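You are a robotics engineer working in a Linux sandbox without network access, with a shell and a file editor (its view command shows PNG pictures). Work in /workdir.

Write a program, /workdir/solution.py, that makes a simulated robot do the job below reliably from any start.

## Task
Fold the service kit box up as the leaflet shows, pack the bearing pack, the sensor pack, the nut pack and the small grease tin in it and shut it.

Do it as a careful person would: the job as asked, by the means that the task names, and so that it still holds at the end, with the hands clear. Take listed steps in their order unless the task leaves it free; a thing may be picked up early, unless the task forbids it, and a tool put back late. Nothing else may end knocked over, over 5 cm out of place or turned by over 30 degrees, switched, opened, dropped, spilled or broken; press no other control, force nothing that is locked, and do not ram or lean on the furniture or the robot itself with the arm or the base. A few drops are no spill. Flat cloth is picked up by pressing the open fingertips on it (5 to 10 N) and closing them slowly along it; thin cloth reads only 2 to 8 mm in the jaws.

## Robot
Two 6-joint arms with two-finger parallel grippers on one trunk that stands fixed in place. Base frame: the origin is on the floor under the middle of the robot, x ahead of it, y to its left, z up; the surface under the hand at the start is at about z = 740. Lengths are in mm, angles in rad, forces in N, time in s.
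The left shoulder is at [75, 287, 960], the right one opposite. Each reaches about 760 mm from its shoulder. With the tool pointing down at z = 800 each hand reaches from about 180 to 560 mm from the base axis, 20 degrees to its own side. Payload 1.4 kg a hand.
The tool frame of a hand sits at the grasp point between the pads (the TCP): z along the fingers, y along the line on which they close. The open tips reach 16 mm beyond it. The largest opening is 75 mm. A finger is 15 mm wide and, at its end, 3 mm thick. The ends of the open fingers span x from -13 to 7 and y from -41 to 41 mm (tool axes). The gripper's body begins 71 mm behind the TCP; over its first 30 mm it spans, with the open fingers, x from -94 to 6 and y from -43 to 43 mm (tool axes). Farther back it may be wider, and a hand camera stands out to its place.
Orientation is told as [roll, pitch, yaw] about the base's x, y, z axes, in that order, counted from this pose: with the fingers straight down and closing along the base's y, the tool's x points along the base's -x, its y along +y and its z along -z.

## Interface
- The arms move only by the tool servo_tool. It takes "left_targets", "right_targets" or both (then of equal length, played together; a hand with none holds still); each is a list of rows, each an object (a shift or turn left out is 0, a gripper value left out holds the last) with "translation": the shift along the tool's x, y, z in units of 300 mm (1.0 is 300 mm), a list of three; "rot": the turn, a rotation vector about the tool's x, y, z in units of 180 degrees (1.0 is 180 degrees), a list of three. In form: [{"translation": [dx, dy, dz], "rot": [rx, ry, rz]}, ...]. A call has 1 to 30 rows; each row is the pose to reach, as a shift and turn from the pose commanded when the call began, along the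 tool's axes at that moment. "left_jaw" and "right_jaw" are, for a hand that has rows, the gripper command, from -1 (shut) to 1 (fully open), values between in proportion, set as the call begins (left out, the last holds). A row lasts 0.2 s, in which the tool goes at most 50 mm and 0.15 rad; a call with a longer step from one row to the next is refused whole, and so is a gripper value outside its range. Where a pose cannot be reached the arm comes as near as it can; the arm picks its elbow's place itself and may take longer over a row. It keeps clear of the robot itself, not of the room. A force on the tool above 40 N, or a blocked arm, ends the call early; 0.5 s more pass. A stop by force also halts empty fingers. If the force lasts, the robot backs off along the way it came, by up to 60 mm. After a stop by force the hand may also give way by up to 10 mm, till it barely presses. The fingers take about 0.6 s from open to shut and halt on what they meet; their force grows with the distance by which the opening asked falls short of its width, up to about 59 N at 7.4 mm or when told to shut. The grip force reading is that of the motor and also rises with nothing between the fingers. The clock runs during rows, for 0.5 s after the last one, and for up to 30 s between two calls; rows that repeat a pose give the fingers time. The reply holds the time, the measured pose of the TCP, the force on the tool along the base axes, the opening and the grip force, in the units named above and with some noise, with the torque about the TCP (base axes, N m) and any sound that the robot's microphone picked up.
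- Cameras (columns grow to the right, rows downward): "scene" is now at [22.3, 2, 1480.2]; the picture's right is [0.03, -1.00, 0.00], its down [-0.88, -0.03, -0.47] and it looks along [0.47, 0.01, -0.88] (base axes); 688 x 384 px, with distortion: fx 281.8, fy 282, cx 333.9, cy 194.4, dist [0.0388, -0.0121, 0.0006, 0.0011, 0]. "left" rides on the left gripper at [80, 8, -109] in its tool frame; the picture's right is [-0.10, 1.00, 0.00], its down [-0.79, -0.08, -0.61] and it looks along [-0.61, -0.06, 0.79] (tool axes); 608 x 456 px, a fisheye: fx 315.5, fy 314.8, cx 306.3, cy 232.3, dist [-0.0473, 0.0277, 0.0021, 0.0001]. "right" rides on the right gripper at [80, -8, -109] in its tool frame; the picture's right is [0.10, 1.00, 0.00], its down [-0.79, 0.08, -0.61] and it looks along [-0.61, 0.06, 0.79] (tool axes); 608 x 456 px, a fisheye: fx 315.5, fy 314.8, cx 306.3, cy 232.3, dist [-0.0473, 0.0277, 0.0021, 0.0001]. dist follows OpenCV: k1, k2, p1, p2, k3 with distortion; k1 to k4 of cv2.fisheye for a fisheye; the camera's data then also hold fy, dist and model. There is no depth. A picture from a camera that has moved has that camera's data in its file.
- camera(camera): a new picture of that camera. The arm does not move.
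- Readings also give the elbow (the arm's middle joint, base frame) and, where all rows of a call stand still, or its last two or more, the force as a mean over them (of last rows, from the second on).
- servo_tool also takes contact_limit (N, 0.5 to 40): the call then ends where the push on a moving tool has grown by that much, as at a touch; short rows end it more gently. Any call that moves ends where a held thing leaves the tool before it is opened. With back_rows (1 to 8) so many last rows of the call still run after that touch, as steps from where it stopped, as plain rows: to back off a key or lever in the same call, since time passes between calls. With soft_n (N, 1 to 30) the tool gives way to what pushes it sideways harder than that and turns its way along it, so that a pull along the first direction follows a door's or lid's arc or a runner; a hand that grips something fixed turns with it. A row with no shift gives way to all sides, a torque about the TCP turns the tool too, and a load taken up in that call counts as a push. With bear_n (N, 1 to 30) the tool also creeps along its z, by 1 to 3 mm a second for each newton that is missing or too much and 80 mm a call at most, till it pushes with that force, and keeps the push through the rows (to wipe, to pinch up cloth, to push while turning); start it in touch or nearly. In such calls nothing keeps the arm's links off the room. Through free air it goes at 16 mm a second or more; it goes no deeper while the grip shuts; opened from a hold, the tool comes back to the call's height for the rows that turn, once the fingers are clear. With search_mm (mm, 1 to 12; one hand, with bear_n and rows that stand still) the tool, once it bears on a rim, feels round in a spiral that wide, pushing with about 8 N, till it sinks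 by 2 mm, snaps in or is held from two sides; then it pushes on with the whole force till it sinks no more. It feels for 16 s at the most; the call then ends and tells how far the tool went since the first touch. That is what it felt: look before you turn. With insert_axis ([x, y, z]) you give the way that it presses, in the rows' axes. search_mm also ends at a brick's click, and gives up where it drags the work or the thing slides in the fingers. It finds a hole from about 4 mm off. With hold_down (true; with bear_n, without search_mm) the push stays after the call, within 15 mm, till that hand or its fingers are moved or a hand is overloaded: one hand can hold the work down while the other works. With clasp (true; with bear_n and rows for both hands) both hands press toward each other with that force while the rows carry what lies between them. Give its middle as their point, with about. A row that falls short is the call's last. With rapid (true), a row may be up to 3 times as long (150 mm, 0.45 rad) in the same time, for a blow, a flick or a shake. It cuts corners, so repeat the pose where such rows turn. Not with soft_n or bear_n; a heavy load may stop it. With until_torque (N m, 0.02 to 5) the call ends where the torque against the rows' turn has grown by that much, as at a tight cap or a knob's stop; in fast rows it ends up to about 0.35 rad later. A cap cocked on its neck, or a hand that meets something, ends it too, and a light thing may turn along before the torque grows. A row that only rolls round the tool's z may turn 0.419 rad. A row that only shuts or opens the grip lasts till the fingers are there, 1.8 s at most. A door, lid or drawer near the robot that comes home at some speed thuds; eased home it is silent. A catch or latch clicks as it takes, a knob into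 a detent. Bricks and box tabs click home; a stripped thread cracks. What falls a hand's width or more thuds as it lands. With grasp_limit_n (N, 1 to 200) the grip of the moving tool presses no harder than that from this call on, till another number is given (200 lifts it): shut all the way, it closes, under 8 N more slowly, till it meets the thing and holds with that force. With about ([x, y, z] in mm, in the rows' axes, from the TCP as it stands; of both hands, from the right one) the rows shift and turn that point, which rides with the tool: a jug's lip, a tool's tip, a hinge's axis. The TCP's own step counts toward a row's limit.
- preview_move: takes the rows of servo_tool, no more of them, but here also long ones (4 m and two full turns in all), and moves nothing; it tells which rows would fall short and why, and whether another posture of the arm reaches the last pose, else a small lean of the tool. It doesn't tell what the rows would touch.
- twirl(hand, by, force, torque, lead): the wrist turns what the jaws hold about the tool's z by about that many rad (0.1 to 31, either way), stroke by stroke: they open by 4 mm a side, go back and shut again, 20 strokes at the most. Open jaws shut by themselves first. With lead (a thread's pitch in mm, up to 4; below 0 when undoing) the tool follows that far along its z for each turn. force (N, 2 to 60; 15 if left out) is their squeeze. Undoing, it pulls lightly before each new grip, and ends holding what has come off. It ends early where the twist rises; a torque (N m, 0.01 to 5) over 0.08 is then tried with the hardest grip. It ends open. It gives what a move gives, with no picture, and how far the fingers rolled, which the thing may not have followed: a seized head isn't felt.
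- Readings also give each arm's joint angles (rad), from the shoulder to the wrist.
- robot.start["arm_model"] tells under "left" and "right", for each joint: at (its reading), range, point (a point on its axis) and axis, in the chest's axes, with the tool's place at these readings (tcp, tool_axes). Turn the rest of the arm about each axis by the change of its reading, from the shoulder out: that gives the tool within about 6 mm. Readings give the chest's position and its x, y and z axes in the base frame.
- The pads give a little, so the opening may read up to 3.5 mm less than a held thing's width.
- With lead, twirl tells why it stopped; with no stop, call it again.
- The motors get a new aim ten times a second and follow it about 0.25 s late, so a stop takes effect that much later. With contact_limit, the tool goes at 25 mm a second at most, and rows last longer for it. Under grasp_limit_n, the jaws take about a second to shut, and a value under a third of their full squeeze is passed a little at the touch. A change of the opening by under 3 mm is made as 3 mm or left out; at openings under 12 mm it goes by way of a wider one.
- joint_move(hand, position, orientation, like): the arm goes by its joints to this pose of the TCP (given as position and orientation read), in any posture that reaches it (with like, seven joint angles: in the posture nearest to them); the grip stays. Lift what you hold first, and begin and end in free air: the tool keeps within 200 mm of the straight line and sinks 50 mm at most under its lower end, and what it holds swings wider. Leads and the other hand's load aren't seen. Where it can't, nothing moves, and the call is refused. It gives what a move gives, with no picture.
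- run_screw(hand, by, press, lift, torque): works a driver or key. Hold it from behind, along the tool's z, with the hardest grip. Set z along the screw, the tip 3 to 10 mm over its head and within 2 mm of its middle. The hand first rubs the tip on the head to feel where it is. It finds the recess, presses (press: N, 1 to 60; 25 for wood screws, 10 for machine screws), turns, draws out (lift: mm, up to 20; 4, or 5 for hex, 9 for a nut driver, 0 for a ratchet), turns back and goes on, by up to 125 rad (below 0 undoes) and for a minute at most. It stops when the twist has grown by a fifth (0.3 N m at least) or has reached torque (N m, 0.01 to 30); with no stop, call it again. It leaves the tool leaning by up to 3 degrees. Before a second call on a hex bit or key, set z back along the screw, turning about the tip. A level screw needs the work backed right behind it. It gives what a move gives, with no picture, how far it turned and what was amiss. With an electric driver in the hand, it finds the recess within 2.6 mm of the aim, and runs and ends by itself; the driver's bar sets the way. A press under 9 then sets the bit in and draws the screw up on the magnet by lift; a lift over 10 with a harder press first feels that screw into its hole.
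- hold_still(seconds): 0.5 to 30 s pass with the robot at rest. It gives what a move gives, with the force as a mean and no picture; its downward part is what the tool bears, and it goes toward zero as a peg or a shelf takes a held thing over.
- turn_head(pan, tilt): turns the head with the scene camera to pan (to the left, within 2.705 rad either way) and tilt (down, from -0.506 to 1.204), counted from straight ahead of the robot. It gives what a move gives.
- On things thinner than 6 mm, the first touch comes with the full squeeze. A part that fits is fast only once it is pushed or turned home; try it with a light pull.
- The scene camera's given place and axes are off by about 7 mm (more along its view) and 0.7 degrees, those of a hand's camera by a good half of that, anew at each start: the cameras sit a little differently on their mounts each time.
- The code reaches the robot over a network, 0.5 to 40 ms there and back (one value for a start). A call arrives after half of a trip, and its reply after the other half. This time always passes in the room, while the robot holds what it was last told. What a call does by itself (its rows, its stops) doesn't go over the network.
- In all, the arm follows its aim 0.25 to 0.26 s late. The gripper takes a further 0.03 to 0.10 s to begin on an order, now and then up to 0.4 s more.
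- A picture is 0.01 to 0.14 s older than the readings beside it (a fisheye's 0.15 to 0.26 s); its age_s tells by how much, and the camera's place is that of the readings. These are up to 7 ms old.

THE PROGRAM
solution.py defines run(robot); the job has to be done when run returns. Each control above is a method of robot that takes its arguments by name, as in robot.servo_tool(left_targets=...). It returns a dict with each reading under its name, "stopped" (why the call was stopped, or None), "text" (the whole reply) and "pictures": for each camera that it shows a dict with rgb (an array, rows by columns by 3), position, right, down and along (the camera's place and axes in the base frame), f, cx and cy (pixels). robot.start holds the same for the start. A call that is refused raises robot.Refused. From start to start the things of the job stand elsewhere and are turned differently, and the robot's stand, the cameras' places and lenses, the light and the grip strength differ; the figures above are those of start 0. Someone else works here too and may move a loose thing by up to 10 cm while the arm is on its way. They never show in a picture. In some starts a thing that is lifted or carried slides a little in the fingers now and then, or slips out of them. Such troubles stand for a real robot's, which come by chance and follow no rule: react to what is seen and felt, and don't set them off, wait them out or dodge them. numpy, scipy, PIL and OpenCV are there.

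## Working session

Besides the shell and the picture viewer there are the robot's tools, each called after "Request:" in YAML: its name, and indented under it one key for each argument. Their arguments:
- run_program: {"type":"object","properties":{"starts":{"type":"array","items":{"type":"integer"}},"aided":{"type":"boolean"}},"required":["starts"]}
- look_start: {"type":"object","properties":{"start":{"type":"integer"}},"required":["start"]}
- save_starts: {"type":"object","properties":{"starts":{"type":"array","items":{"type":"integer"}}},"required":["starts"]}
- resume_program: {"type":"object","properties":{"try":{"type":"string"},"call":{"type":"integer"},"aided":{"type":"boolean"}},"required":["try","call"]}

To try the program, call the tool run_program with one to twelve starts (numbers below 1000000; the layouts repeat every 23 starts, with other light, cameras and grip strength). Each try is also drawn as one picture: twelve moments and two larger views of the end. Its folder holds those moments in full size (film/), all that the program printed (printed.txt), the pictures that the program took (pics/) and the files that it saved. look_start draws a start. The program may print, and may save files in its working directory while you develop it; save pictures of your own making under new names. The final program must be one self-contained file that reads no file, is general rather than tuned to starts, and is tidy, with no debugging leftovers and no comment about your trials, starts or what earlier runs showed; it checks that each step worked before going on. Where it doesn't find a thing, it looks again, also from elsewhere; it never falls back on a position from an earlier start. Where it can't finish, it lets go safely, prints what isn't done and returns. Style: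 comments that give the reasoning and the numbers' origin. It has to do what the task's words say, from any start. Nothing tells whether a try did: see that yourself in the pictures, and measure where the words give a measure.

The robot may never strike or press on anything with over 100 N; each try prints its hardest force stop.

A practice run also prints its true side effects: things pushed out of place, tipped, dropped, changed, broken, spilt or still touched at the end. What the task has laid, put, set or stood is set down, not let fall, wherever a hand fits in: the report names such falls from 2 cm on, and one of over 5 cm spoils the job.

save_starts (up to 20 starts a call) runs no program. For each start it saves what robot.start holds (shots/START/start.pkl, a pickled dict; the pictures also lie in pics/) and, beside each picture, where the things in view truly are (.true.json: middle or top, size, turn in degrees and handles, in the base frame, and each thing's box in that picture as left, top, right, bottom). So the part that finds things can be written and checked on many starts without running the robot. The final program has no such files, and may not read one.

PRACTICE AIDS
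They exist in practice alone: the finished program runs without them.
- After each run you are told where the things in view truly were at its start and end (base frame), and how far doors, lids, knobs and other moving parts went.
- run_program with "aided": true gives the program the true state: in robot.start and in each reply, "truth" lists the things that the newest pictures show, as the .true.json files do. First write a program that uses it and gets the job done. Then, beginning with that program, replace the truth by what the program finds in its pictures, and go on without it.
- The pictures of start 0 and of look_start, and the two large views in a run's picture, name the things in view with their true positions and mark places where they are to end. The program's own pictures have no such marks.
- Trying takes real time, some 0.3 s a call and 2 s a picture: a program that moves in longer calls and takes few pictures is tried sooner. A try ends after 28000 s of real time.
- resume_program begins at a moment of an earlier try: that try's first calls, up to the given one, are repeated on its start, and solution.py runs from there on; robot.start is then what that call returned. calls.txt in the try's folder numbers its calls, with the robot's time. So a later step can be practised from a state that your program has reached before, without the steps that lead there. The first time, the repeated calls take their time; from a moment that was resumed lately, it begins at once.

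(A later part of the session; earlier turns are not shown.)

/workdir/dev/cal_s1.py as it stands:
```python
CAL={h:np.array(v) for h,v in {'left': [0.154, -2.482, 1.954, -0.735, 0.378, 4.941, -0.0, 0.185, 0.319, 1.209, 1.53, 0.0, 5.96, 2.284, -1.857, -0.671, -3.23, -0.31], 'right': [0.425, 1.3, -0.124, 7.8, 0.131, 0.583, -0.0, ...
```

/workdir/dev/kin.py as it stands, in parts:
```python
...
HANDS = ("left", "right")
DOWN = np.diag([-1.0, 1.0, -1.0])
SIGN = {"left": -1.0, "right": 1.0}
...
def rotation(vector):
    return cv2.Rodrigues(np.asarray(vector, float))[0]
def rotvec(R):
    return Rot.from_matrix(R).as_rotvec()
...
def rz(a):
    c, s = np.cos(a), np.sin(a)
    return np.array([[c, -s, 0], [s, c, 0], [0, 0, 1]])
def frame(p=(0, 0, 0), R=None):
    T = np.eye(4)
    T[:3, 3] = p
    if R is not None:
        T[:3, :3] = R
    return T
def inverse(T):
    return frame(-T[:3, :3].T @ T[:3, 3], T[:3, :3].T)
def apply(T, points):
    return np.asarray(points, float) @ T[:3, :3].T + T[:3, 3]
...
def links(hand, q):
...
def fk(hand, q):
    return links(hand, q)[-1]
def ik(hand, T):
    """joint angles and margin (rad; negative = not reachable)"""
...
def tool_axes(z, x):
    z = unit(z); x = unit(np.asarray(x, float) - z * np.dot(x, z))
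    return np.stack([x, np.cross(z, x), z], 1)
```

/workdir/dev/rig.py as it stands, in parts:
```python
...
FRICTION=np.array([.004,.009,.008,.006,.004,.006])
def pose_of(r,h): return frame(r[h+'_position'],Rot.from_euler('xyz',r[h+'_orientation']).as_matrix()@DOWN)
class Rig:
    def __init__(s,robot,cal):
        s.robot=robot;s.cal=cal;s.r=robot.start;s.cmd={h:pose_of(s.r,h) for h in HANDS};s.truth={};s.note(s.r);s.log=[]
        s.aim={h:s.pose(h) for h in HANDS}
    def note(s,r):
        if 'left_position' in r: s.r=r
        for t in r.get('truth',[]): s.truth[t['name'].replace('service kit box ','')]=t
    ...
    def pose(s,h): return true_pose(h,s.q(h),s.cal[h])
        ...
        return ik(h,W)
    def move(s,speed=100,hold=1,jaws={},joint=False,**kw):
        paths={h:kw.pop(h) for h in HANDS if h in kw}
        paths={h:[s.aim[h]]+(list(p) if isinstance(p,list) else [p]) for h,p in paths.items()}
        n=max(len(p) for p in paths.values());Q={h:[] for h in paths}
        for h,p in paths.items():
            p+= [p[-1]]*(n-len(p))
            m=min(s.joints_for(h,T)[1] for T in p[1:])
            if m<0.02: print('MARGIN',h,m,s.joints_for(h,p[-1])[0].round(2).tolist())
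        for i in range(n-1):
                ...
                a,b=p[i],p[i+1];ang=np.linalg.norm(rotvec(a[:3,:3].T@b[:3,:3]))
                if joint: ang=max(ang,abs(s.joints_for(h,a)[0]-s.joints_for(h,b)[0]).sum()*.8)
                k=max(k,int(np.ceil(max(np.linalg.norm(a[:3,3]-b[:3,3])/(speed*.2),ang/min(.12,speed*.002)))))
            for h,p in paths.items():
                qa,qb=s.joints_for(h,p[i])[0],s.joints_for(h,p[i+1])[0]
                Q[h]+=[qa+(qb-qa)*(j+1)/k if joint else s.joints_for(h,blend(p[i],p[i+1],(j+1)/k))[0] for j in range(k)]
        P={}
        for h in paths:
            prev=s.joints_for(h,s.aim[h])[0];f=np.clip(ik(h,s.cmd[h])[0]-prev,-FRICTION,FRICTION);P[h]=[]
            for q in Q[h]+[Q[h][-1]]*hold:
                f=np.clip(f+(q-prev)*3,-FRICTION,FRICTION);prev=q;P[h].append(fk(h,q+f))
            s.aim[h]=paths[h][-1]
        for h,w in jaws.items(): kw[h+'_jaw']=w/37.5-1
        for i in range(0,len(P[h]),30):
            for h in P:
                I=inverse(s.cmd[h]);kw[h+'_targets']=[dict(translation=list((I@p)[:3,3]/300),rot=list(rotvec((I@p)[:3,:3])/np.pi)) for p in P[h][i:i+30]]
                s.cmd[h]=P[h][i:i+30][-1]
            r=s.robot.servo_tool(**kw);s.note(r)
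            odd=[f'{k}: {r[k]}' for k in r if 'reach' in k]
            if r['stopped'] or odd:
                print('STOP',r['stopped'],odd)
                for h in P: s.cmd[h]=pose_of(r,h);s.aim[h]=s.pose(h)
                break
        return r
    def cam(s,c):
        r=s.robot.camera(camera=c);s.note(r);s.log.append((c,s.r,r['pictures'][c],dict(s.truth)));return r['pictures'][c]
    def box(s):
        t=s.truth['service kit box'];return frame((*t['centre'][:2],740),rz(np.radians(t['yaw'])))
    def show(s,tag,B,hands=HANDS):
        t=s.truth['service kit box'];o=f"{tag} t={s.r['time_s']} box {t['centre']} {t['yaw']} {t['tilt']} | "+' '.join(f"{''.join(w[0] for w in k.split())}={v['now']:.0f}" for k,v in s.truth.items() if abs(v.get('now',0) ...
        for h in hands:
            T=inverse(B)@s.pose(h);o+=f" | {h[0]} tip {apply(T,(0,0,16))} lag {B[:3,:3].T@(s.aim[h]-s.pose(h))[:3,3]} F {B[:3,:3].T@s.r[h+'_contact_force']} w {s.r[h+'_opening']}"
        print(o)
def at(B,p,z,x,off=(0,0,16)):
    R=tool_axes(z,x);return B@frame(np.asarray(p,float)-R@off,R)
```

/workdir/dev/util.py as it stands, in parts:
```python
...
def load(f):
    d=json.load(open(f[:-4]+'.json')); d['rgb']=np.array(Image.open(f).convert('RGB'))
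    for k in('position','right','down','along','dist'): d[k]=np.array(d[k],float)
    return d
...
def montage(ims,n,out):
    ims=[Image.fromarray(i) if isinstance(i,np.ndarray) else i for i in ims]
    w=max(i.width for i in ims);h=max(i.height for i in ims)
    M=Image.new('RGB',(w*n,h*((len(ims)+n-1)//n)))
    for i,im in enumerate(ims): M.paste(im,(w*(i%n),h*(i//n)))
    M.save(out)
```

Request:
run_program:
  starts: [1]
  aided: true

```text
start 1: the program ran to its end; ended at 38 s after 25 calls; force stops 0; side effects: kit box is still touched; picture: runs/009_start1/film.png
truly, at the start (base frame, mm): service kit box middle [389.0, 69.0, 741.0], turned -3.0 degrees; bearing pack middle [422.0, -259.0, 749.0], turned 171.0 degrees; service kit box inside top [389.0, 71.0, 743.0], turned -3.0 degrees; sensor pack middle [522.0, -142.0, 749.0], turned 13.0 degrees; nut pack middle [259.0, -225.0, 749.0], turned 166.0 degrees; small grease tin middle [281.0, -153.0, 749.0], turned -7.0 degrees; service kit box left side middle [272.0, 75.0, 741.0], turned to 0.0 degrees (shut 90.0, open 0.0); service kit box left front ear middle [267.0, -28.0, 741.0], turned to -0.0 degrees (shut 90.0, open 0.0); service kit box left back ear middle [277.0, 176.0, 741.0], turned to 0.0 degrees (shut 90.0, open 0.0); service kit box front wall middle [384.0, -33.0, 741.0], turned to -0.0 degrees (shut 90.0, open 0.0); service kit box wall top middle [383.0, -62.0, 741.0], turned to -0.0 degrees (shut 90.0, open 0.0); service kit box back wall middle [394.0, 171.0, 741.0], turned to -0.0 degrees (shut 90.0, open 0.0); service kit box inner wall middle [382.0, -90.0, 741.0], turned to -0.0 degrees (shut 90.0, open 0.0); service kit box left lid wing middle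 [292.0, 276.0, 741.0], turned to 0.0 degrees (shut 90.0, open 0.0); service kit box right side middle [506.0, 64.0, 741.0], turned to 0.0 degrees (shut 90.0, open 0.0); service kit box right front ear middle [501.0, -39.0, 741.0], turned to -0.0 degrees (shut 90.0, open 0.0)
truly, at the end (base frame, mm): service kit box middle [392.0, 68.0, 741.0], turned -3.0 degrees; bearing pack middle [422.0, -259.0, 749.0], turned 171.0 degrees; service kit box inside top [392.0, 69.0, 743.0], turned -3.0 degrees; sensor pack middle [522.0, -142.0, 749.0], turned 13.0 degrees; nut pack middle [259.0, -225.0, 749.0], turned 166.0 degrees; small grease tin middle [281.0, -153.0, 749.0], turned -7.0 degrees; service kit box back wall middle [397.0, 170.0, 741.0], turned to 0.0 degrees (shut 90.0, open 0.0); service kit box left front ear middle [270.0, -29.0, 742.0], turned to -0.0 degrees (shut 90.0, open 0.0); service kit box left side middle [274.0, 73.0, 742.0], turned to 1.0 degrees (shut 90.0, open 0.0); service kit box right back ear middle [513.0, 163.0, 742.0], turned to 0.0 degrees (shut 90.0, open 0.0); service kit box right side middle [509.0, 62.0, 742.0], turned to 0.0 degrees (shut 90.0, open 0.0); service kit box lid middle [401.0, 267.0, 742.0], turned to -0.0 degrees (shut 90.0, open 0.0); service kit box left back ear middle [280.0, 175.0, 742.0], turned to 0.0 degrees (shut 90.0, open 0.0); service kit box front wall middle [386.0, -35.0, 742.0], turned to -0.0 degrees (shut 90.0, open 0.0); service kit box right lid wing middle [508.0, 264.0, 742.0], turned to 0.0 degrees (shut 90.0, open 0.0); service kit box wall top middle [385.0, -63.0, 742.0], turned to -0.0 degrees (shut 90.0, open 0.0)
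truly, parts that move: service kit box left side turns from 90 (shut) to 0 (open) degrees: 0 at the start, 0 to 1.9 on the way, 1 at the end; service kit box left front ear turns from 90 (shut) to 0 (open) degrees: -0 at the start, -0 to -0 on the way, -0 at the end; service kit box left back ear turns from 90 (shut) to 0 (open) degrees: 0 at the start, 0 to 0 on the way, 0 at the end; service kit box front wall turns from 90 (shut) to 0 (open) degrees: -0 at the start, -0 to -0 on the way, -0 at the end; service kit box wall top turns from 90 (shut) to 0 (open) degrees: -0 at the start, -0 to -0 on the way, -0 at the end; service kit box back wall turns from 90 (shut) to 0 (open) degrees: -0 at the start, -0 to -0 on the way, 0 at the end; service kit box inner wall turns from 90 (shut) to 0 (open) degrees: -0 at the start, -0 to -0 on the way, -0 at the end; service kit box left lid wing turns from 90 (shut) to 0 (open) degrees: 0 at the start, 0 to 0 on the way, 0 at the end
0 | r tip [-154.3  -53.4    2.9] lag [2.3 3.2 3. ] F [0.7 0.1 1. ] w 0.0
z0 t=9.9 box [389.0, 69.0, 741.0] -3.0 0 |  | l tip [27.5 59.5  6.1] lag [ 2.4  0.4 -6.1] F [-2.6  1.7 10.6] w 0.0 | r tip [-154.1  -53.6    1.5] lag [ 2.1  3.5 -1.6] F [ 0.1 -1.3  6.3] w 0.0
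z-12 t=11.1 box [389.0, 69.0, 741.0] -3.0 0 |  | l tip [27.5 59.1  4.9] lag [  2.5   0.8 -16.9] F [-5.2  3.6 16.7] w 0.0 | r tip [-154.1  -53.6    1.5] lag [ 2.   3.5 -1.6] F [-0.1 -0.2  2.9] w 0.0
x-146 t=12.2 box [389.0, 69.0, 741.0] -3.0 0 |  | r tip [-148.1  -52.7    1.7] lag [ 1.9  2.6 -1.7] F [-1.  -0.7  4.6] w 0.0
x-142 t=13.1 box [389.0, 69.0, 741.0] -3.0 0 |  | r tip [-147.5  -53.1    1.7] lag [ 5.1  2.9 -1.7] F [-1.6 -1.9  3.3] w 0.0
x-138 t=14.0 box [389.0, 69.0, 741.0] -3.0 0 |  | r tip [-146.6  -53.4    1.8] lag [ 8.   3.2 -1.9] F [-1.7 -0.8  3.2] w 0.0
x-134 t=14.9 box [390.0, 69.0, 741.0] -3.0 0 |  | r tip [-146.3  -53.8    1.7] lag [11.4  3.6 -1.7] F [-2.9 -0.1  3.6] w 0.0
a10 t=16.0 box [390.0, 69.0, 741.0] -3.0 0 | ls=2 | r tip [-142.5  -53.9    4.9] lag [8.  3.7 2.5] F [-0.2  0.1  0. ] w 0.0
a20 t=17.1 box [390.0, 69.0, 741.0] -3.0 0 | ls=1 | r tip [-130.6  -49.9   15.6] lag [-1.4 -0.1 -0.9] F [-1.8 -1.1  0. ] w 0.0
a30 t=18.2 box [390.0, 69.0, 741.0] -3.0 0 | ls=1 | r tip [-127.9  -50.9   21.4] lag [-1.   1.   0.1] F [ 0.3  0.1 -0.2] w 0.0
a45 t=19.4 box [390.0, 69.0, 741.0] -3.0 0 | ls=1 | r tip [-120.4  -51.6   30.3] lag [-1.6  1.6  0.1] F [-0.4 -1.  -0.7] w 0.0
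a60 t=20.5 box [390.0, 68.0, 741.0] -3.0 0 | ls=1 | r tip [-110.4  -50.2   38.6] lag [-2.7  0.2 -1.4] F [-1.  -0.7 -1.1] w 0.0
a75 t=21.6 box [390.0, 68.0, 741.0] -3.0 0 | ls=1 | r tip [-101.8  -51.1   39.9] lag [-0.9  1.1  1.6] F [-1.  -1.2 -0.2] w 0.0
a90 t=22.7 box [390.0, 68.0, 741.0] -3.0 0 | ls=1 | r tip [-90.3 -50.5  41.1] lag [-1.3  0.5  1.9] F [-0.8  0.1  0.2] w 0.0
a105 t=23.8 box [390.0, 68.0, 741.0] -3.0 0 | ls=1 | r tip [-79.6 -51.   39.1] lag [-0.8  1.   2.4] F [-1.2 -0.2 -0.1] w 0.0
a120 t=24.9 box [390.0, 68.0, 741.0] -3.0 0 | ls=1 | r tip [-70.2 -50.   35.2] lag [ 0.1 -0.1  2. ] F [-0.7 -1.  -0.8] w 0.0
back t=27.9 box [391.0, 68.0, 741.0] -3.0 0 | ls=1 | l tip [28.8 58.2  5.3] lag [  1.2   1.6 -17.3] F [-5.   3.8 16.1] w 0.0 | r tip [-130.   -51.7   42.4] lag [-0.   1.7  2.6] F [-0.2 -0.4 -0.2] w 0.0
wait t=38.4 box [392.0, 68.0, 741.0] -3.0 0 | ls=1 | l tip [29.6 57.6  5.3] lag [  0.5   2.2 -17.2] F [-4.6  2.8 15. ] w 0.0 | r tip [-130.   -51.7   42.4] lag [-0.   1.7  2.6] F [ 0.5  0.3 -0.1] w 0.0
```

```bash
cd /workdir/dev; cat > exp.py <<'E'
def run(robot):
    g=Rig(robot,CAL);B=frame((389,69,740),rz(np.radians(-2.7)))
    zl=(0.3,-.5,-1);xl=(0,1,0)
    g.move(left=at(B,(0,30,40),zl,xl),jaws=dict(left=0),joint=True,speed=150)
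    g.move(left=at(B,(0,30,-4),zl,xl),speed=50);g.show('press',B)
    g.move(left=at(B,(45,30,-4),zl,xl),speed=50);g.show('drag',B)
    g.move(left=at(B,(45,30,30),zl,xl),speed=50);g.cam('scene');g.show('up',B)
    B=g.box();ang=lambda:g.truth['left side']['now']
    zr=(0.3,0.0,-1);xr=(0,-1,0)
    sg=-np.sign(tool_axes(zr,xr)[0,1]);off=(0,37.5*sg,16)
    P=lambda x,z,zr=zr:at(B,(x,-45,z),zr,xr,off)
    g.move(left=at(B,(20,60,40),zl,xl),right=P(-152,40),joint=True,speed=150)
    g.move(left=at(B,(20,60,-12),zl,xl),speed=50)
    def sh(t): g.show(t,B,[]);T=inverse(B)@g.pose('right');print('     ',apply(T,off),'F',B[:3,:3].T@g.r['right_contact_force'],g.r['right_torque'])
    g.move(right=P(-150,1),speed=40);g.cam('right');sh('down')
    for push in (15,25,35):
        g.move(right=P(-143+push,0.5),speed=30);sh(f'push{push}')
        for z in (3,6,9,12,16):
            g.move(right=P(-143+push,z),speed=15);sh(f'z{z}')
        g.cam('right')
        if ang()>12: break
        g.move(right=P(-150,20),speed=40);g.move(right=P(-150,1),speed=40);sh('retry')
    g.move(right=P(-150,12),speed=40);sh('off')
    g.move(right=P(-150,2),speed=40);sh('off')
    for a in (30,60,90,120):
        arc=[P(-91.5-32*np.cos(t),1.5+32*np.sin(t)) for t in np.radians(np.arange(0,min(a,90)+1,15))]
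        if a>90: arc+=[P(-70,30)]
        g.move(right=arc,speed=40);g.cam('right');sh(f'arc{a}')
        g.move(right=arc[::-1]+[P(-140,3)],speed=40);sh('rel')
    g.cam('right')
    for i in range(3): g.note(robot.hold_still(seconds=10));g.show('wait',B)
E
cat kin.py rig.py cal_s1.py exp.py > ../solution.py
```

```text
(no output)
```

Request:
run_program:
  starts: [1]
  aided: true

```text
start 1: the program ran to its end; ended at 83 s after 55 calls; force stops 0; side effects: kit box is still touched; kit box left side is still touched; picture: runs/010_start1/film.png
truly, at the start (base frame, mm): service kit box middle [389.0, 69.0, 741.0], turned -3.0 degrees; bearing pack middle [422.0, -259.0, 749.0], turned 171.0 degrees; service kit box inside top [389.0, 71.0, 743.0], turned -3.0 degrees; sensor pack middle [522.0, -142.0, 749.0], turned 13.0 degrees; nut pack middle [259.0, -225.0, 749.0], turned 166.0 degrees; small grease tin middle [281.0, -153.0, 749.0], turned -7.0 degrees; service kit box left side middle [272.0, 75.0, 741.0], turned to 0.0 degrees (shut 90.0, open 0.0); service kit box left front ear middle [267.0, -28.0, 741.0], turned to -0.0 degrees (shut 90.0, open 0.0); service kit box left back ear middle [277.0, 176.0, 741.0], turned to 0.0 degrees (shut 90.0, open 0.0); service kit box front wall middle [384.0, -33.0, 741.0], turned to -0.0 degrees (shut 90.0, open 0.0); service kit box wall top middle [383.0, -62.0, 741.0], turned to -0.0 degrees (shut 90.0, open 0.0); service kit box back wall middle [394.0, 171.0, 741.0], turned to -0.0 degrees (shut 90.0, open 0.0); service kit box inner wall middle [382.0, -90.0, 741.0], turned to -0.0 degrees (shut 90.0, open 0.0); service kit box left lid wing middle [292.0, 276.0, 741.0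], turned to 0.0 degrees (shut 90.0, open 0.0); service kit box right side middle [506.0, 64.0, 741.0], turned to 0.0 degrees (shut 90.0, open 0.0); service kit box right front ear middle [501.0, -39.0, 741.0], turned to -0.0 degrees (shut 90.0, open 0.0)
truly, at the end (base frame, mm): service kit box middle [393.0, 67.0, 741.0], turned -3.0 degrees; bearing pack middle [422.0, -259.0, 749.0], turned 171.0 degrees; service kit box inside top [393.0, 68.0, 743.0], turned -3.0 degrees; sensor pack middle [522.0, -142.0, 749.0], turned 13.0 degrees; nut pack middle [259.0, -225.0, 749.0], turned 166.0 degrees; small grease tin middle [281.0, -153.0, 749.0], turned -7.0 degrees; service kit box back wall middle [399.0, 169.0, 741.0], turned to 0.0 degrees (shut 90.0, open 0.0); service kit box left side middle [276.0, 73.0, 741.0], turned to -0.0 degrees (shut 90.0, open 0.0); service kit box left front ear middle [270.0, -29.0, 742.0], turned to 0.0 degrees (shut 90.0, open 0.0); service kit box right back ear middle [516.0, 161.0, 742.0], turned to 0.0 degrees (shut 90.0, open 0.0); service kit box right side middle [510.0, 60.0, 742.0], turned to 0.0 degrees (shut 90.0, open 0.0); service kit box front wall middle [387.0, -36.0, 742.0], turned to -0.0 degrees (shut 90.0, open 0.0); service kit box lid middle [404.0, 266.0, 742.0], turned to -0.0 degrees (shut 90.0, open 0.0); service kit box left back ear middle [282.0, 175.0, 742.0], turned to 0.0 degrees (shut 90.0, open 0.0); service kit box wall top middle [385.0, -64.0, 742.0], turned to -0.0 degrees (shut 90.0, open 0.0); service kit box right lid wing middle [511.0, 262.0, 742.0], turned to 0.0 degrees (shut 90.0, open 0.0)
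truly, parts that move: service kit box left side turns from 90 (shut) to 0 (open) degrees: 0 at the start, 0 to 0.9 on the way, -0 at the end; service kit box left front ear turns from 90 (shut) to 0 (open) degrees: -0 at the start, -0 to -0 on the way, 0 at the end; service kit box left back ear turns from 90 (shut) to 0 (open) degrees: 0 at the start, 0 to 0 on the way, 0 at the end; service kit box front wall turns from 90 (shut) to 0 (open) degrees: -0 at the start, -0 to -0 on the way, -0 at the end; service kit box wall top turns from 90 (shut) to 0 (open) degrees: -0 at the start, -0 to -0 on the way, -0 at the end; service kit box back wall turns from 90 (shut) to 0 (open) degrees: -0 at the start, -0 to -0 on the way, 0 at the end; service kit box inner wall turns from 90 (shut) to 0 (open) degrees: -0 at the start, -0 to -0 on the way, 0 at the end; service kit box left lid wing turns from 90 (shut) to 0 (open) degrees: 0 at the start, 0 to 0 on the way, 0 at the end
3.6 -0.5  8.7] [-0.05, 0.36, -0.05]
STOP None ['right hand out of reach, approached as far as the arm can: row 1 (row 1: the arm would meet the other arm; short by 15.0 mm and 0.017 rad)']
rel t=47.3 box [392.0, 67.0, 741.0] -3.0 0 | 
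      [-135.7  -37.2    2.8] F [-2.8 -1.4  9. ] [-0.08, 0.38, -0.03]
STOP None ['right hand out of reach, approached as far as the arm can: row 1 (row 1: the arm would meet the other arm; short by 8.0 mm and 0.017 rad)']
arc60 t=48.1 box [392.0, 67.0, 741.0] -3.0 0 | 
      [-135.6  -37.3    2.8] F [-3.8 -0.9  8.7] [-0.08, 0.39, -0.04]
STOP None ['right hand out of reach, approached as far as the arm can: row 1 (row 1: the arm would meet the other arm; short by 14.0 mm and 0.017 rad)']
rel t=48.8 box [392.0, 67.0, 741.0] -3.0 0 | 
      [-135.6  -37.4    2.8] F [-2.7 -0.8  9.2] [-0.11, 0.42, -0.02]
STOP None ['right hand out of reach, approached as far as the arm can: row 1 (row 1: the arm would meet the other arm; short by 9.0 mm and 0.035 rad)']
arc90 t=49.5 box [392.0, 67.0, 741.0] -3.0 0 | 
      [-135.6  -37.4    2.8] F [-3.1 -2.2  8.6] [-0.09, 0.4, -0.03]
STOP None ['right hand out of reach, approached as far as the arm can: row 1 (row 1: the arm would meet the other arm; short by 14.0 mm and 0.017 rad)']
rel t=50.3 box [392.0, 67.0, 741.0] -3.0 0 | 
      [-135.6  -37.4    2.8] F [-2.6 -0.6  8.7] [-0.05, 0.36, 0.0]
STOP None ['right hand out of reach, approached as far as the arm can: row 1 (row 1: the arm would meet the other arm; short by 10.0 mm and 0.035 rad)']
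arc120 t=51.0 box [392.0, 67.0, 741.0] -3.0 0 | 
      [-135.6  -37.4    2.8] F [-2.6 -1.4  9.3] [-0.09, 0.41, -0.06]
STOP None ['right hand out of reach, approached as far as the arm can: row 1 (row 1: the arm would meet the other arm; short by 11.0 mm and 0.0 rad)']
rel t=51.8 box [392.0, 67.0, 741.0] -3.0 0 | 
      [-135.6  -37.4    2.8] F [-3.4 -1.3  8.9] [-0.08, 0.39, -0.05]
wait t=62.3 box [392.0, 67.0, 741.0] -3.0 0 |  | l tip [22.2 60.9  5.3] lag [ -2.   -1.  -17.2] F [-7.8  3.5 17.6] w 0.0 | r tip [-99.2 -37.5  13.3] lag [-0.4 -0.1  0. ] F [-3.6 -1.   8.7] w 75.0
wait t=72.8 box [393.0, 67.0, 741.0] -3.0 0 |  | l tip [22.6 60.7  5.4] lag [ -2.4  -0.8 -17.3] F [-6.4  3.3 17.4] w 0.0 | r tip [-99.1 -37.5  13.3] lag [-0.5 -0.1  0. ] F [-3.8 -1.4  8.5] w 75.0
wait t=83.3 box [393.0, 67.0, 741.0] -3.0 0 |  | l tip [22.9 60.6  5.4] lag [ -2.6  -0.7 -17.2] F [-6.6  2.8 17.6] w 0.0 | r tip [-98.9 -37.5  13.4] lag [-0.7 -0.2 -0.1] F [-3.2 -1.5  8.1] w 75.0
```

```bash
cd /workdir; head -24 runs/010_start1/printed.txt | cut -c1-190; cd dev; python3 -c "
from util import *
fs=sorted(glob.glob('../runs/010_start1/pics/*.png'))[3:6]
montage([load(f)['rgb'] for f in fs],3,'../pics/m1.png')"
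```

```text
press t=9.0 box [389.0, 69.0, 741.0] -3.0 0 |  | l tip [-1.3 32.1  6.1] lag [  1.3  -2.  -10.1] F [-5.   4.1 14.6] w 0.0 | r tip [ -30.2 -321.2  236.5] lag [-0.   0.1 -0. ] F [-0.7  0.5 -0.2
drag t=10.7 box [389.0, 69.0, 741.0] -3.0 0 |  | l tip [ 2.4 34.2  4.8] lag [40.3 -4.2 -9.3] F [-11.1   5.8  22.4] w 0.0 | r tip [ -30.2 -321.2  236.5] lag [-0.   0.1 -0. ] F [0.7 0.1 0.1] w
up t=12.2 box [389.0, 69.0, 742.0] -3.0 0 |  | l tip [44.5 28.4 32. ] lag [ 0.5  1.4 -1.9] F [-0.6 -0.2 -0.4] w 0.0 | r tip [ -30.2 -321.2  236.5] lag [-0.   0.1 -0. ] F [ 0.7  0.6 -0.5] w 7
down t=20.8 box [390.0, 69.0, 741.0] -3.0 0 | 
      [-149.1  -48.     0.8] F [-0.7  0.4  6.4] [0.04, 0.24, -0.03]
STOP None ['right hand out of reach, approached as far as the arm can: row 4 (row 4: the arm would meet the other arm; short by 5.0 mm and 0.0 rad)']
push15 t=22.1 box [390.0, 69.0, 741.0] -3.0 0 | 
      [-140.7  -47.4    0.8] F [-1.  -1.3  2.1] [-0.01, 0.12, 0.0]
STOP None ['right hand out of reach, approached as far as the arm can: row 1 (row 1: the arm would meet the other arm; short by 6.0 mm and 0.017 rad)']
z3 t=22.9 box [390.0, 69.0, 741.0] -3.0 0 | 
      [-140.6  -47.4    0.8] F [-1.7 -1.2  0.8] [-0.01, 0.06, 0.0]
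STOP None ['right hand out of reach, approached as far as the arm can: row 1 (row 1: the arm would meet the other arm; short by 8.0 mm and 0.017 rad)']
z6 t=23.6 box [390.0, 69.0, 741.0] -3.0 0 | 
      [-140.6  -47.4    0.8] F [-2.7 -1.   0.9] [-0.02, 0.08, 0.0]
STOP None ['right hand out of reach, approached as far as the arm can: row 1 (row 1: the arm would meet the other arm; short by 9.0 mm and 0.017 rad)']
z9 t=24.3 box [390.0, 69.0, 741.0] -3.0 0 | 
      [-140.6  -47.4    0.8] F [-1.5 -1.8  1.3] [0.0, 0.04, 0.01]
STOP None ['right hand out of reach, approached as far as the arm can: row 1 (row 1: the arm would meet the other arm; short by 8.0 mm and 0.017 rad)']
z12 t=25.0 box [390.0, 68.0, 741.0] -3.0 0 | 
      [-140.6  -47.4    0.8] F [-1.5 -1.6  1.3] [-0.03, 0.07, 0.02]
STOP None ['right hand out of reach, approached as far as the arm can: row 1 (row 1: the arm would meet the other arm; short by 8.0 mm and 0.017 rad)']
z16 t=25.7 box [390.0, 68.0, 741.0] -3.0 0 | 
      [-140.6  -47.4    0.8] F [-1.3 -1.1  1.6] [-0.01, 0.08, -0.03]
retry t=28.4 box [391.0, 68.0, 741.0] -3.0 0 | 
```

View /workdir/pics/m1.png

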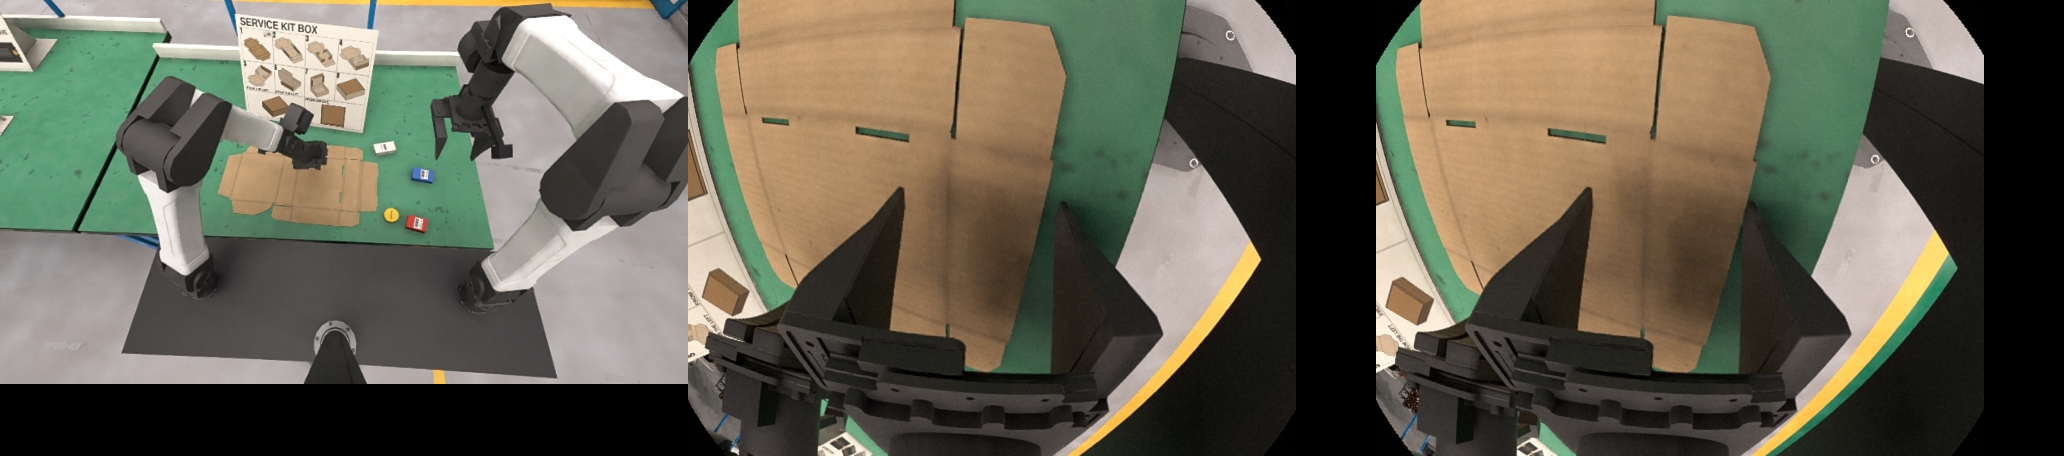

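```bash
cd /workdir/dev; cat > body.py <<'E'
def _line(a,b,r,n): return [(*p,r) for p in np.linspace(a,b,n)]
def hand_balls(hand,opening):
    """balls (x,y,z,r) in the tool frame"""
    g=opening/2;w=max(50,g+28);S=[]
    for s in(-1,1):
        for z,t,x0 in((14,3,-6),(7,4,-12),(0,5.3,-18),(-8,7,-23),(-16,9,-29),(-28,14.5,-37),(-42,20,-47),(-56,25,-66)):
            S+=_line((6-t/2,s*(g+t/2),z),(x0+t/2,s*(g+t/2),z),t/2,3 if z>5 else 4)
    for x in(-82,-57,-31,-5): S+=_line((x,12-w,-76),(x,w-12,-76),12.5,6)
    S+=_line((-44,0,-105),(-44,0,-180),31,4)
    y=-8*SIGN[hand]
    S+=_line((-10,y,-112),(65,y,-114),10,5)+[(88,y,-119,24)]
    return np.array(S)
def arm_balls(hand,q,opening):
    L=links(hand,q);H=hand_balls(hand,opening)
    parts=[(L[6],H),(L[3],_line((0,-12,0),(0,12,0),33,2)+_line((20,0,30),(74,0,58),31,3)),(L[2],_line((0,0,0),(50,0,55),42,3)+_line((80,0,60),(235,0,60),33,7)),(L[1],_line((0,0,40),(0,0,240),42,6))]
    return np.vstack([np.c_[apply(T,np.array(S)[:,:3]),np.array(S)[:,3]] for T,S in parts])
def gap(A,B): return (np.linalg.norm(A[:,None,:3]-B[None,:,:3],axis=2)-A[:,None,3]-B[None,:,3]).min()
def plate_gap(A,front=168,top=893,bottom=873):
    A=A[:-6]
    d=np.c_[A[:,0]-front,abs(A[:,2]-(top+bottom)/2)-(top-bottom)/2]
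    return (np.linalg.norm(np.maximum(d,0),axis=1)+np.minimum(d.max(1),0)-A[:,3]).min()
E
cat > exp.py <<'E'
def run(robot):
    g=Rig(robot,CAL);rng=np.random.default_rng(0);log=[]
    def rand(h,lo,hi):
        while 1:
            z=rotation(np.r_[rng.normal(size=2)*0.45,0])@[0,0,-1];a=rng.uniform(0,6.3)
            T=frame(rng.uniform(lo,hi),tool_axes(z,[np.cos(a),np.sin(a),0]));q,m=ik(h,T)
            if m>.15 and z[2]<-.3: return T,q
    def probe(h,T,other):
        q0=ik(h,g.cmd[h])[0];q1=ik(h,T)[0];I=inverse(g.cmd[h])
        P=[fk(h,q0+(q1-q0)*(i+1)/30) for i in range(30)]
        try: r=robot.preview_move(**{h+'_targets':[dict(translation=list((I@p)[:3,3]/300),rot=list(rotvec((I@p)[:3,:3])/np.pi)) for p in P]})
        except robot.Refused as e: print(e);return
        log.append((h,q0,q1,g.q(other),g.r[h+'_opening'],g.r[other+'_opening'],r['text']))
    g.move(left=frame((300,450,900),DOWN),right=frame((350,-200,820),DOWN),joint=True,speed=200)
    for i in range(90):
        while 1:
            T,q=rand('right',(150,-250,760),(320,100,820))
            if -40<plate_gap(arm_balls('right',q,75))<30: break
        probe('right',T,'left')
    for k in range(8):
        while 1:
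            T,q=rand('left',(350,60,800),(450,120,830))
            if plate_gap(arm_balls('left',q,75))>40 and gap(arm_balls('left',q,75),arm_balls('right',g.q('right'),75))>60: break
        g.move(left=T,joint=True,speed=200,jaws=dict(left=75*(k%2)));A=arm_balls('left',g.q('left'),75*(k%2))
        for i in range(16):
            while 1:
                T,q=rand('right',(300,-100,770),(500,100,850));Bb=arm_balls('right',q,75)
                if plate_gap(Bb)>40 and -35<gap(A,Bb)<20: break
            probe('right',T,'left')
    pickle.dump(log,open('log.pkl','wb'))
    print(log[0][-1],log[1][-1],log[-1][-1],sep='\n')
E
cat kin.py body.py rig.py cal_s1.py exp.py > ../solution.py
```

```text
(no output)
```

Request:
run_program:
  starts: [1]

```text
start 1: the program ran to its end; ended at 49 s after 229 calls; force stops 0; side effects: none; picture: runs/011_start1/film.png
truly, at the start (base frame, mm): service kit box middle [389.0, 69.0, 741.0], turned -3.0 degrees; bearing pack middle [422.0, -259.0, 749.0], turned 171.0 degrees; service kit box inside top [389.0, 71.0, 743.0], turned -3.0 degrees; sensor pack middle [522.0, -142.0, 749.0], turned 13.0 degrees; nut pack middle [259.0, -225.0, 749.0], turned 166.0 degrees; small grease tin middle [281.0, -153.0, 749.0], turned -7.0 degrees; service kit box left side middle [272.0, 75.0, 741.0], turned to 0.0 degrees (shut 90.0, open 0.0); service kit box left front ear middle [267.0, -28.0, 741.0], turned to -0.0 degrees (shut 90.0, open 0.0); service kit box left back ear middle [277.0, 176.0, 741.0], turned to 0.0 degrees (shut 90.0, open 0.0); service kit box front wall middle [384.0, -33.0, 741.0], turned to -0.0 degrees (shut 90.0, open 0.0); service kit box wall top middle [383.0, -62.0,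 741.0], turned to -0.0 degrees (shut 90.0, open 0.0); service kit box back wall middle [394.0, 171.0, 741.0], turned to -0.0 degrees (shut 90.0, open 0.0); service kit box inner wall middle [382.0, -90.0, 741.0], turned to -0.0 degrees (shut 90.0, open 0.0); service kit box left lid wing middle [292.0, 276.0, 741.0], turned to 0.0 degrees (shut 90.0, open 0.0); service kit box right side middle [506.0, 64.0, 741.0], turned to 0.0 degrees (shut 90.0, open 0.0); service kit box right front ear middle [501.0, -39.0, 741.0], turned to -0.0 degrees (shut 90.0, open 0.0)
truly, at the end (base frame, mm): service kit box middle [392.0, 68.0, 742.0], turned -3.0 degrees; bearing pack middle [422.0, -259.0, 749.0], turned 171.0 degrees; service kit box inside top [392.0, 70.0, 743.0], turned -3.0 degrees; sensor pack middle [522.0, -142.0, 749.0], turned 13.0 degrees; nut pack middle [259.0, -225.0, 749.0], turned 166.0 degrees; small grease tin middle [281.0, -153.0, 749.0], turned -7.0 degrees; service kit box right side middle [509.0, 63.0, 742.0], turned to 0.1 degrees (shut 90.0, open 0.0); service kit box back wall middle [397.0, 171.0, 742.0], turned to 0.0 degrees (shut 90.0, open 0.0); service kit box front wall middle [388.0, -34.0, 742.0], turned to 0.0 degrees (shut 90.0, open 0.0); service kit box inner wall middle [385.0, -91.0, 742.0], turned to 0.0 degrees (shut 90.0, open 0.0); service kit box right back ear middle [514.0, 165.0, 742.0], turned to 0.0 degrees (shut 90.0, open 0.0); service kit box wall top middle [386.0, -63.0, 742.0], turned to 0.0 degrees (shut 90.0, open 0.0); service kit box left side middle [275.0, 74.0, 742.0], turned to 0.1 degrees (shut 90.0, open 0.0); service kit box right front ear middle [504.0, -39.0, 742.0], turned to 0.4 degrees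 (shut 90.0, open 0.0); service kit box left back ear middle [280.0, 176.0, 742.0], turned to 0.0 degrees (shut 90.0, open 0.0); service kit box left front ear middle [271.0, -29.0, 742.0], turned to 0.1 degrees (shut 90.0, open 0.0)
truly, parts that move: service kit box left side turns from 90 (shut) to 0 (open) degrees: 0 at the start, 0 to 0.1 on the way, 0.1 at the end; service kit box left front ear turns from 90 (shut) to 0 (open) degrees: -0 at the start, -0 to 0.1 on the way, 0.1 at the end; service kit box left back ear turns from 90 (shut) to 0 (open) degrees: 0 at the start, 0 to 0 on the way, 0 at the end; service kit box front wall turns from 90 (shut) to 0 (open) degrees: -0 at the start, -0 to -0 on the way, 0 at the end; service kit box wall top turns from 90 (shut) to 0 (open) degrees: -0 at the start, -0 to -0 on the way, 0 at the end; service kit box back wall turns from 90 (shut) to 0 (open) degrees: -0 at the start, -0 to -0 on the way, 0 at the end; service kit box inner wall turns from 90 (shut) to 0 (open) degrees: -0 at the start, -0 to -0 on the way, 0 at the end; service kit box left lid wing turns from 90 (shut) to 0 (open) degrees: 0 at the start, 0 to 0 on the way, 0 at the end
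right hand would fall short: row 22, 23, 24, 25, 26, 27, 28, 29, 30 (row 22: the arm would meet the robot's body; short by 4.0 mm and 0.052 rad; no clear posture reaches the last pose from here)
right hand would fall short: row 30 (row 30: the arm would meet the robot's body; short by 9.0 mm and 0.052 rad; no clear posture reaches the last pose from here)
right hand would fall short: row 22, 23, 24, 25, 26, 27, 28, 29, 30 (row 22: the arm would meet the other arm; short by 6.0 mm and 0.017 rad; no clear posture reaches the last pose from here; it does with the tool turned by [0.419, 0.244, -0.192] rad about the base axes)
```

```bash
cd /workdir/dev; cat > t.py <<'E'
exec(open('kin.py').read());exec(open('body.py').read());exec(open('rig.py').read())
import re
log=pickle.load(open('../runs/011_start1/log.pkl','rb'))
P=[];A_=[];free={'p':[],'a':[]}
for h,q0,q1,qo,w,wo,t in log:
    m=re.search(r'\(row (\d+): (.*?);',t);O=arm_balls('left',qo,wo)
    if not m:
        A=arm_balls(h,q1,w);free['p'].append(plate_gap(A));free['a'].append(gap(A,O));continue
    k=int(m[1]);A=arm_balls(h,q0+(q1-q0)*(k-.5)/30,w)
    if 'body' in m[2]:
        i=np.argmin([plate_gap(np.vstack([a,np.zeros((6,4))])) for a in A[:-6]]);P.append((round(plate_gap(A)),int(i),A[i].round().tolist()))
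    elif 'other' in m[2]:
        D=np.linalg.norm(A[:,None,:3]-O[None,:,:3],axis=2)-A[:,None,3]-O[None,:,3];i,j=np.unravel_index(D.argmin(),D.shape);A_.append((round(D.min()),int(i),int(j)))
print('fingers<60 rail<84 motor<88 cam<94 j4<96 j5<99')
print(sorted([p[:2] for p in P]));print(sorted(P)[-8:]);print(sorted(A_));print(np.sort(free['p'])[:12],np.sort(free['a'])[:20])
E
python3 t.py
```

```text
fingers<60 rail<84 motor<88 cam<94 j4<96 j5<99
[(-33, 87), (-31, 93), (-27, 86), (-25, 93), (-25, 93), (-25, 93), (-22, 93), (-21, 93), (-21, 93), (-20, 93), (-19, 65), (-16, 65), (-16, 93), (-15, 65), (-13, 93), (-12, 93), (-11, 83), (-10, 65), (-10, 93), (-9, 59), (-9, 93), (-8, 65), (-8, 71), (-8, 86), (-7, 93), (-6, 83), (-6, 93), (-5, 65), (-5, 93), (-4, 65), (-4, 83), (-4, 93), (-2, 83), (-1, 83), (0, 65), (0, 83), (1, 78), (2, 83), (3, 65), (3, 83), (4, 65), (4, 92), (6, 65), (6, 85), (6, 86), (8, 65), (9, 65), (10, 65), (11, 65), (12, 85), (12, 85), (14, 26), (15, 83), (16, 83), (18, 56), (18, 64), (18, 83), (19, 59), (20, 65), (23, 82), (25, 86), (28, 78)]
[(18, 56, [198.0, -148.0, 868.0, 12.0]), (18, 64, [184.0, -171.0, 847.0, 12.0]), (18, 83, [198.0, -86.0, 868.0, 12.0]), (19, 59, [193.0, 45.0, 855.0, 12.0]), (20, 65, [170.0, -75.0, 840.0, 12.0]), (23, 82, [192.0, -20.0, 847.0, 12.0]), (25, 86, [219.0, 10.0, 917.0, 31.0]), (28, 78, [198.0, -128.0, 845.0, 12.0])]
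[(-28, 82, 93), (-26, 93, 66), (-25, 84, 22), (-23, 64, 26), (-23, 85, 93), (-22, 65, 62), (-21, 82, 93), (-20, 63, 29), (-19, 93, 85), (-17, 65, 26), (-16, 65, 57), (-15, 64, 78), (-14, 56, 60), (-13, 86, 93), (-12, 55, 78), (-12, 64, 93), (-12, 87, 93), (-12, 87, 93), (-11, 97, 93), (-11, 98, 93), (-11, 98, 93), (-10, 21, 18), (-10, 60, 59), (-10, 60, 78), (-10, 65, 93), (-10, 83, 72), (-10, 98, 93), (-9, 59, 93), (-9, 62, 3), (-9, 86, 93), (-9, 87, 93), (-8, 64, 29), (-8, 98, 93), (-8, 98, 93), (-7, 98, 93), (-6, 86, 93), (-5, 86, 93), (-5, 98, 93), (-4, 98, 93), (-3, 65, 60), (-2, 65, 93), (-2, 65, 93), (3, 98, 93), (4, 98, 93), (4, 98, 93), (5, 98, 65), (6, 98, 65), (6, 98, 66), (8, 65, 68), (8, 98, 93), (9, 98, 62), (9, 98, 98), (10, 71, 60), (11, 98, 62), (12, 98, 86), (17, 65, 0)]
[-20.6 -19.4 -19.1 -19.  -18.4 -15.1 -14.2 -12.3  -9.   -8.4  -6.4  -6. ] [-35.  -29.2 -25.7 -21.  -19.2 -18.9 -18.4 -17.9 -17.8 -17.2 -16.9 -16.9 -15.9 -14.2 -13.9 -12.7 -12.5 -11.9 -11.5 -11.2]
```

```bash
cd /workdir/dev; python3 - <<'E'
s=open('rig.py').read()
s=s.replace("""        for h,w in jaws.items(): kw""","""        W={h:jaws.get(h,s.r[h+'_opening']) for h in HANDS};G=[]
        for i in range(0,len(P[h]),2):
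            A={k:arm_balls(k,ik(k,P[k][i] if k in P else s.cmd[k])[0],W[k]) for k in HANDS};G.append((gap(*A.values()),min(plate_gap(A[k]) for k in P)))
        G=np.min(G,0)
        if G[0]<8 or G[1]<15: print('GAP arms,plate',G)
        for h,w in jaws.items(): kw""")
s=s.replace("""                for h in P: s.cmd[h]=pose_of(r,h);s.aim[h]=s.pose(h)
""","""                for h in P: s.cmd[h]=pose_of(r,h);s.aim[h]=s.pose(h)
                if odd: raise RuntimeError('short')
""")
open('rig.py','w').write(s)
E
cat > off.py <<'E'
for f in ('kin.py','body.py','rig.py'): exec(open(f).read())
def chk(Tl,Tr,wl=0,wr=0):
    (ql,ml),(qr,mr)=ik('left',Tl),ik('right',Tr);A,Bb=arm_balls('left',ql,wl),arm_balls('right',qr,wr)
    return np.array([ml*100,mr*100,gap(A,Bb),plate_gap(A),plate_gap(Bb)])
E
cat > t.py <<'E'
exec(open('off.py').read())
B=frame((420,69,740),rz(np.radians(-2.7)))
zr=(0.3,0.0,-1);xr=(0,-1,0);off=(0,-37.5,16)
for zl in((0.3,-.5,-1),(0,-.7,-1),(0,-1,-1),(-.2,-.8,-1)):
  for xl in((0,1,0),(1,1,0),(-1,0,0),(-1,1,0)):
    print(zl,xl,chk(at(B,(60,60,-10),zl,xl),at(B,(-110,-45,10),zr,xr,off),0,75),chk(at(B,(60,60,-10),zl,xl),at(B,(-70,-45,30),zr,xr,off),0,75))
E
python3 t.py
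```

```text
(0.3, -0.5, -1) (0, 1, 0) [ 78.8  99.2  85.1 212.9  27. ] [ 78.8  92.   46.2 212.9  65.8]
(0.3, -0.5, -1) (1, 1, 0) [  3.1  99.2  65.6 183.3  27. ] [  3.1  92.   37.  183.3  65.8]
(0.3, -0.5, -1) (-1, 0, 0) [114.1  99.2  64.8 179.8  27. ] [114.1  92.   53.9 179.8  65.8]
(0.3, -0.5, -1) (-1, 1, 0) [116.9  99.2 115.4 218.6  27. ] [116.9  92.   84.6 218.6  65.8]
(0, -0.7, -1) (0, 1, 0) [ 72.5  99.2 118.3 216.2  27. ] [ 72.5  92.   79.  216.2  65.8]
(0, -0.7, -1) (1, 1, 0) [-17.8  99.2  87.4 222.9  27. ] [-17.8  92.   62.7 222.9  65.8]
(0, -0.7, -1) (-1, 0, 0) [ 59.5  99.2 105.5 194.8  27. ] [ 59.5  92.   85.9 194.8  65.8]
(0, -0.7, -1) (-1, 1, 0) [ 69.   99.2 111.1 201.7  27. ] [ 69.   92.  110.3 201.7  65.8]
(0, -1, -1) (0, 1, 0) [ 67.   99.2 121.6 215.1  27. ] [ 67.   92.   82.8 215.1  65.8]
(0, -1, -1) (1, 1, 0) [-31.5  99.2  99.6 222.8  27. ] [-31.5  92.   72.9 222.8  65.8]
(0, -1, -1) (-1, 0, 0) [ 59.1  99.2 114.8 190.6  27. ] [ 59.1  92.  105.2 190.6  65.8]
(0, -1, -1) (-1, 1, 0) [ 69.5  99.2 115.5 198.6  27. ] [ 69.5  92.  115.2 198.6  65.8]
(-0.2, -0.8, -1) (0, 1, 0) [ 56.   99.2 105.7 196.2  27. ] [ 56.   92.  103.4 196.2  65.8]
(-0.2, -0.8, -1) (1, 1, 0) [-30.7  99.2 105.1 211.5  27. ] [-30.7  92.   78.  211.5  65.8]
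(-0.2, -0.8, -1) (-1, 0, 0) [ 17.3  99.2  93.  169.1  27. ] [ 17.3  92.   87.3 169.1  65.8]
(-0.2, -0.8, -1) (-1, 1, 0) [ 26.2  99.2  95.  177.6  27. ] [ 26.2  92.   89.4 177.6  65.8]
```

```bash
cd /workdir/dev; python3 - <<'E'
s=open('rig.py').read()
s=s.replace("def pose_of(","""STIFF=np.array([80,80,80,10,10,10.])
def jacobian(hand,q,point):
    L=links(hand,q);s=SIGN[hand];A=np.array([s*L[0][:3,2],L[1][:3,1],L[2][:3,1],L[3][:3,1],-s*L[4][:3,2],s*L[5][:3,0]]);p=apply(L[6],point)
    return np.cross(A,[p-T[:3,3] for T in L[:6]]).T,A.T
def pose_of(""")
s=s.replace("s.aim={h:s.pose(h) for h in HANDS}","s.aim={h:s.pose(h) for h in HANDS};s.push={h:np.zeros(6) for h in HANDS};s.klog=[]")
s=s.replace("jaws={},joint=False,","jaws={},joint=False,force={},point={},")
s=s.replace("""f=np.clip(ik(h,s.cmd[h])[0]-prev,-FRICTION,FRICTION);P[h]=[]
            for q in Q[h]+[Q[h][-1]]*hold:
                f=np.clip(f+(q-prev)*3,-FRICTION,FRICTION);prev=q;P[h].append(fk(h,q+f))
""","""f=np.clip(ik(h,s.cmd[h])[0]-prev-s.push[h],-FRICTION,FRICTION);P[h]=[]
            F=np.array(force.get(h,(0,0,0)),float);p0=s.push[h]
            for i,q in enumerate(Q[h]+[Q[h][-1]]*max(hold,4 if len(Q[h])<3 else 0)):
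                Fi=F if F.ndim==1 else np.array([np.interp(i+1,np.linspace(0,len(Q[h]),len(F)),F[:,k]) for k in range(3)])
                want=jacobian(h,q,point.get(h,(0,0,16)))[0].T@Fi/1000/STIFF;s.push[h]=s.push[h]+np.clip(want-s.push[h],-.03,.03)
                f=np.clip(f+(q-prev)*3,-FRICTION,FRICTION);prev=q;P[h].append(fk(h,q+f+s.push[h]))
""")
s=s.replace("""            odd=[""","""            for h in P: s.klog.append((h,ik(h,s.cmd[h])[0],s.q(h),r[h+'_contact_force'],r[h+'_torque']))
            odd=[""")
open('rig.py','w').write(s)
E
cat > exp.py <<'E'
def run(robot):
    g=Rig(robot,CAL)
    try: run2(g,robot)
    finally: pickle.dump(g.klog,open('k.pkl','wb'))
def run2(g,robot):
    B=frame((389,69,740),rz(np.radians(-2.7)));V=lambda *v:B[:3,:3]@v
    zl=(0.3,-.5,-1);xl=(-1,1,0)
    g.move(left=at(B,(0,30,40),zl,xl),jaws=dict(left=0),joint=True,speed=150)
    g.move(left=at(B,(0,30,6),zl,xl),speed=50)
    g.move(left=at(B,(0,30,5),zl,xl),speed=50,force=dict(left=V(0,0,-3)));g.show('press',B,['left'])
    g.move(left=at(B,(35,30,5),zl,xl),speed=30,force=dict(left=V(2,0,-3)));g.show('drag',B,['left'])
    g.move(left=at(B,(35,30,30),zl,xl),speed=50);g.cam('scene');g.show('up',B,['left'])
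    B=g.box();ang=lambda:g.truth['left side']['now']
    zr=(0.25,0.1,-1);xr=(0,-1,0);off=(0,-37.5,16)
    P=lambda x,z,zr=zr:at(B,(x,-45,z),zr,xr,off)
    g.move(left=at(B,(50,60,40),zl,xl),right=P(-152,40),joint=True,speed=150)
    g.move(left=at(B,(50,60,6),zl,xl),speed=50)
    g.move(left=at(B,(50,60,5),zl,xl),speed=50,force=dict(left=V(0,0,-12)));g.show('hold',B,['left'])
    def sh(t):
        T=inverse(B)@g.pose('right');print(t,'side',ang(),'box',g.truth['service kit box']['centre'],apply(T,off),'F',B[:3,:3].T@g.r['right_contact_force'],g.r['right_torque'])
    mv=lambda T,F=(0,0,0),sp=30:g.move(right=T,speed=sp,force=dict(right=V(*F)),point=dict(right=off))
    mv(P(-150,1),(0,0,-1));g.cam('right');sh('down')
    for push in (3,5,8):
        mv(P(-143,1),(1,0,-1));mv(P(-143,1),(push,0,-1));sh(f'push{push}')
        for z in (2,5,8,12,16):
            mv(P(-143+z*z/100,z),(push,0,0),15);sh(f'z{z}')
        if ang()>12: break
        mv(P(-150,20));mv(P(-150,1),(0,0,-1));sh('retry')
    g.cam('right')
    mv(P(-150,14));sh('off')
    mv(P(-150,3));sh('off')
    for a in (30,60,90,120):
        arc=[P(-91.5-35*np.cos(t)-2*np.sin(t),1.5+35*np.sin(t)) for t in np.radians(np.arange(0,min(a,90)+1,15))]
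        if a>90: arc+=[P(-70,30)]
        mv(arc,sp=40);sh(f'arc{a}')
        mv(arc[::-1]+[P(-140,3)],sp=40);sh('rel')
    g.cam('right')
    for i in range(3): g.note(robot.hold_still(seconds=10));g.show('wait',B,[])
E
cat kin.py body.py rig.py cal_s1.py exp.py > ../solution.py
```

```text
(no output)
```

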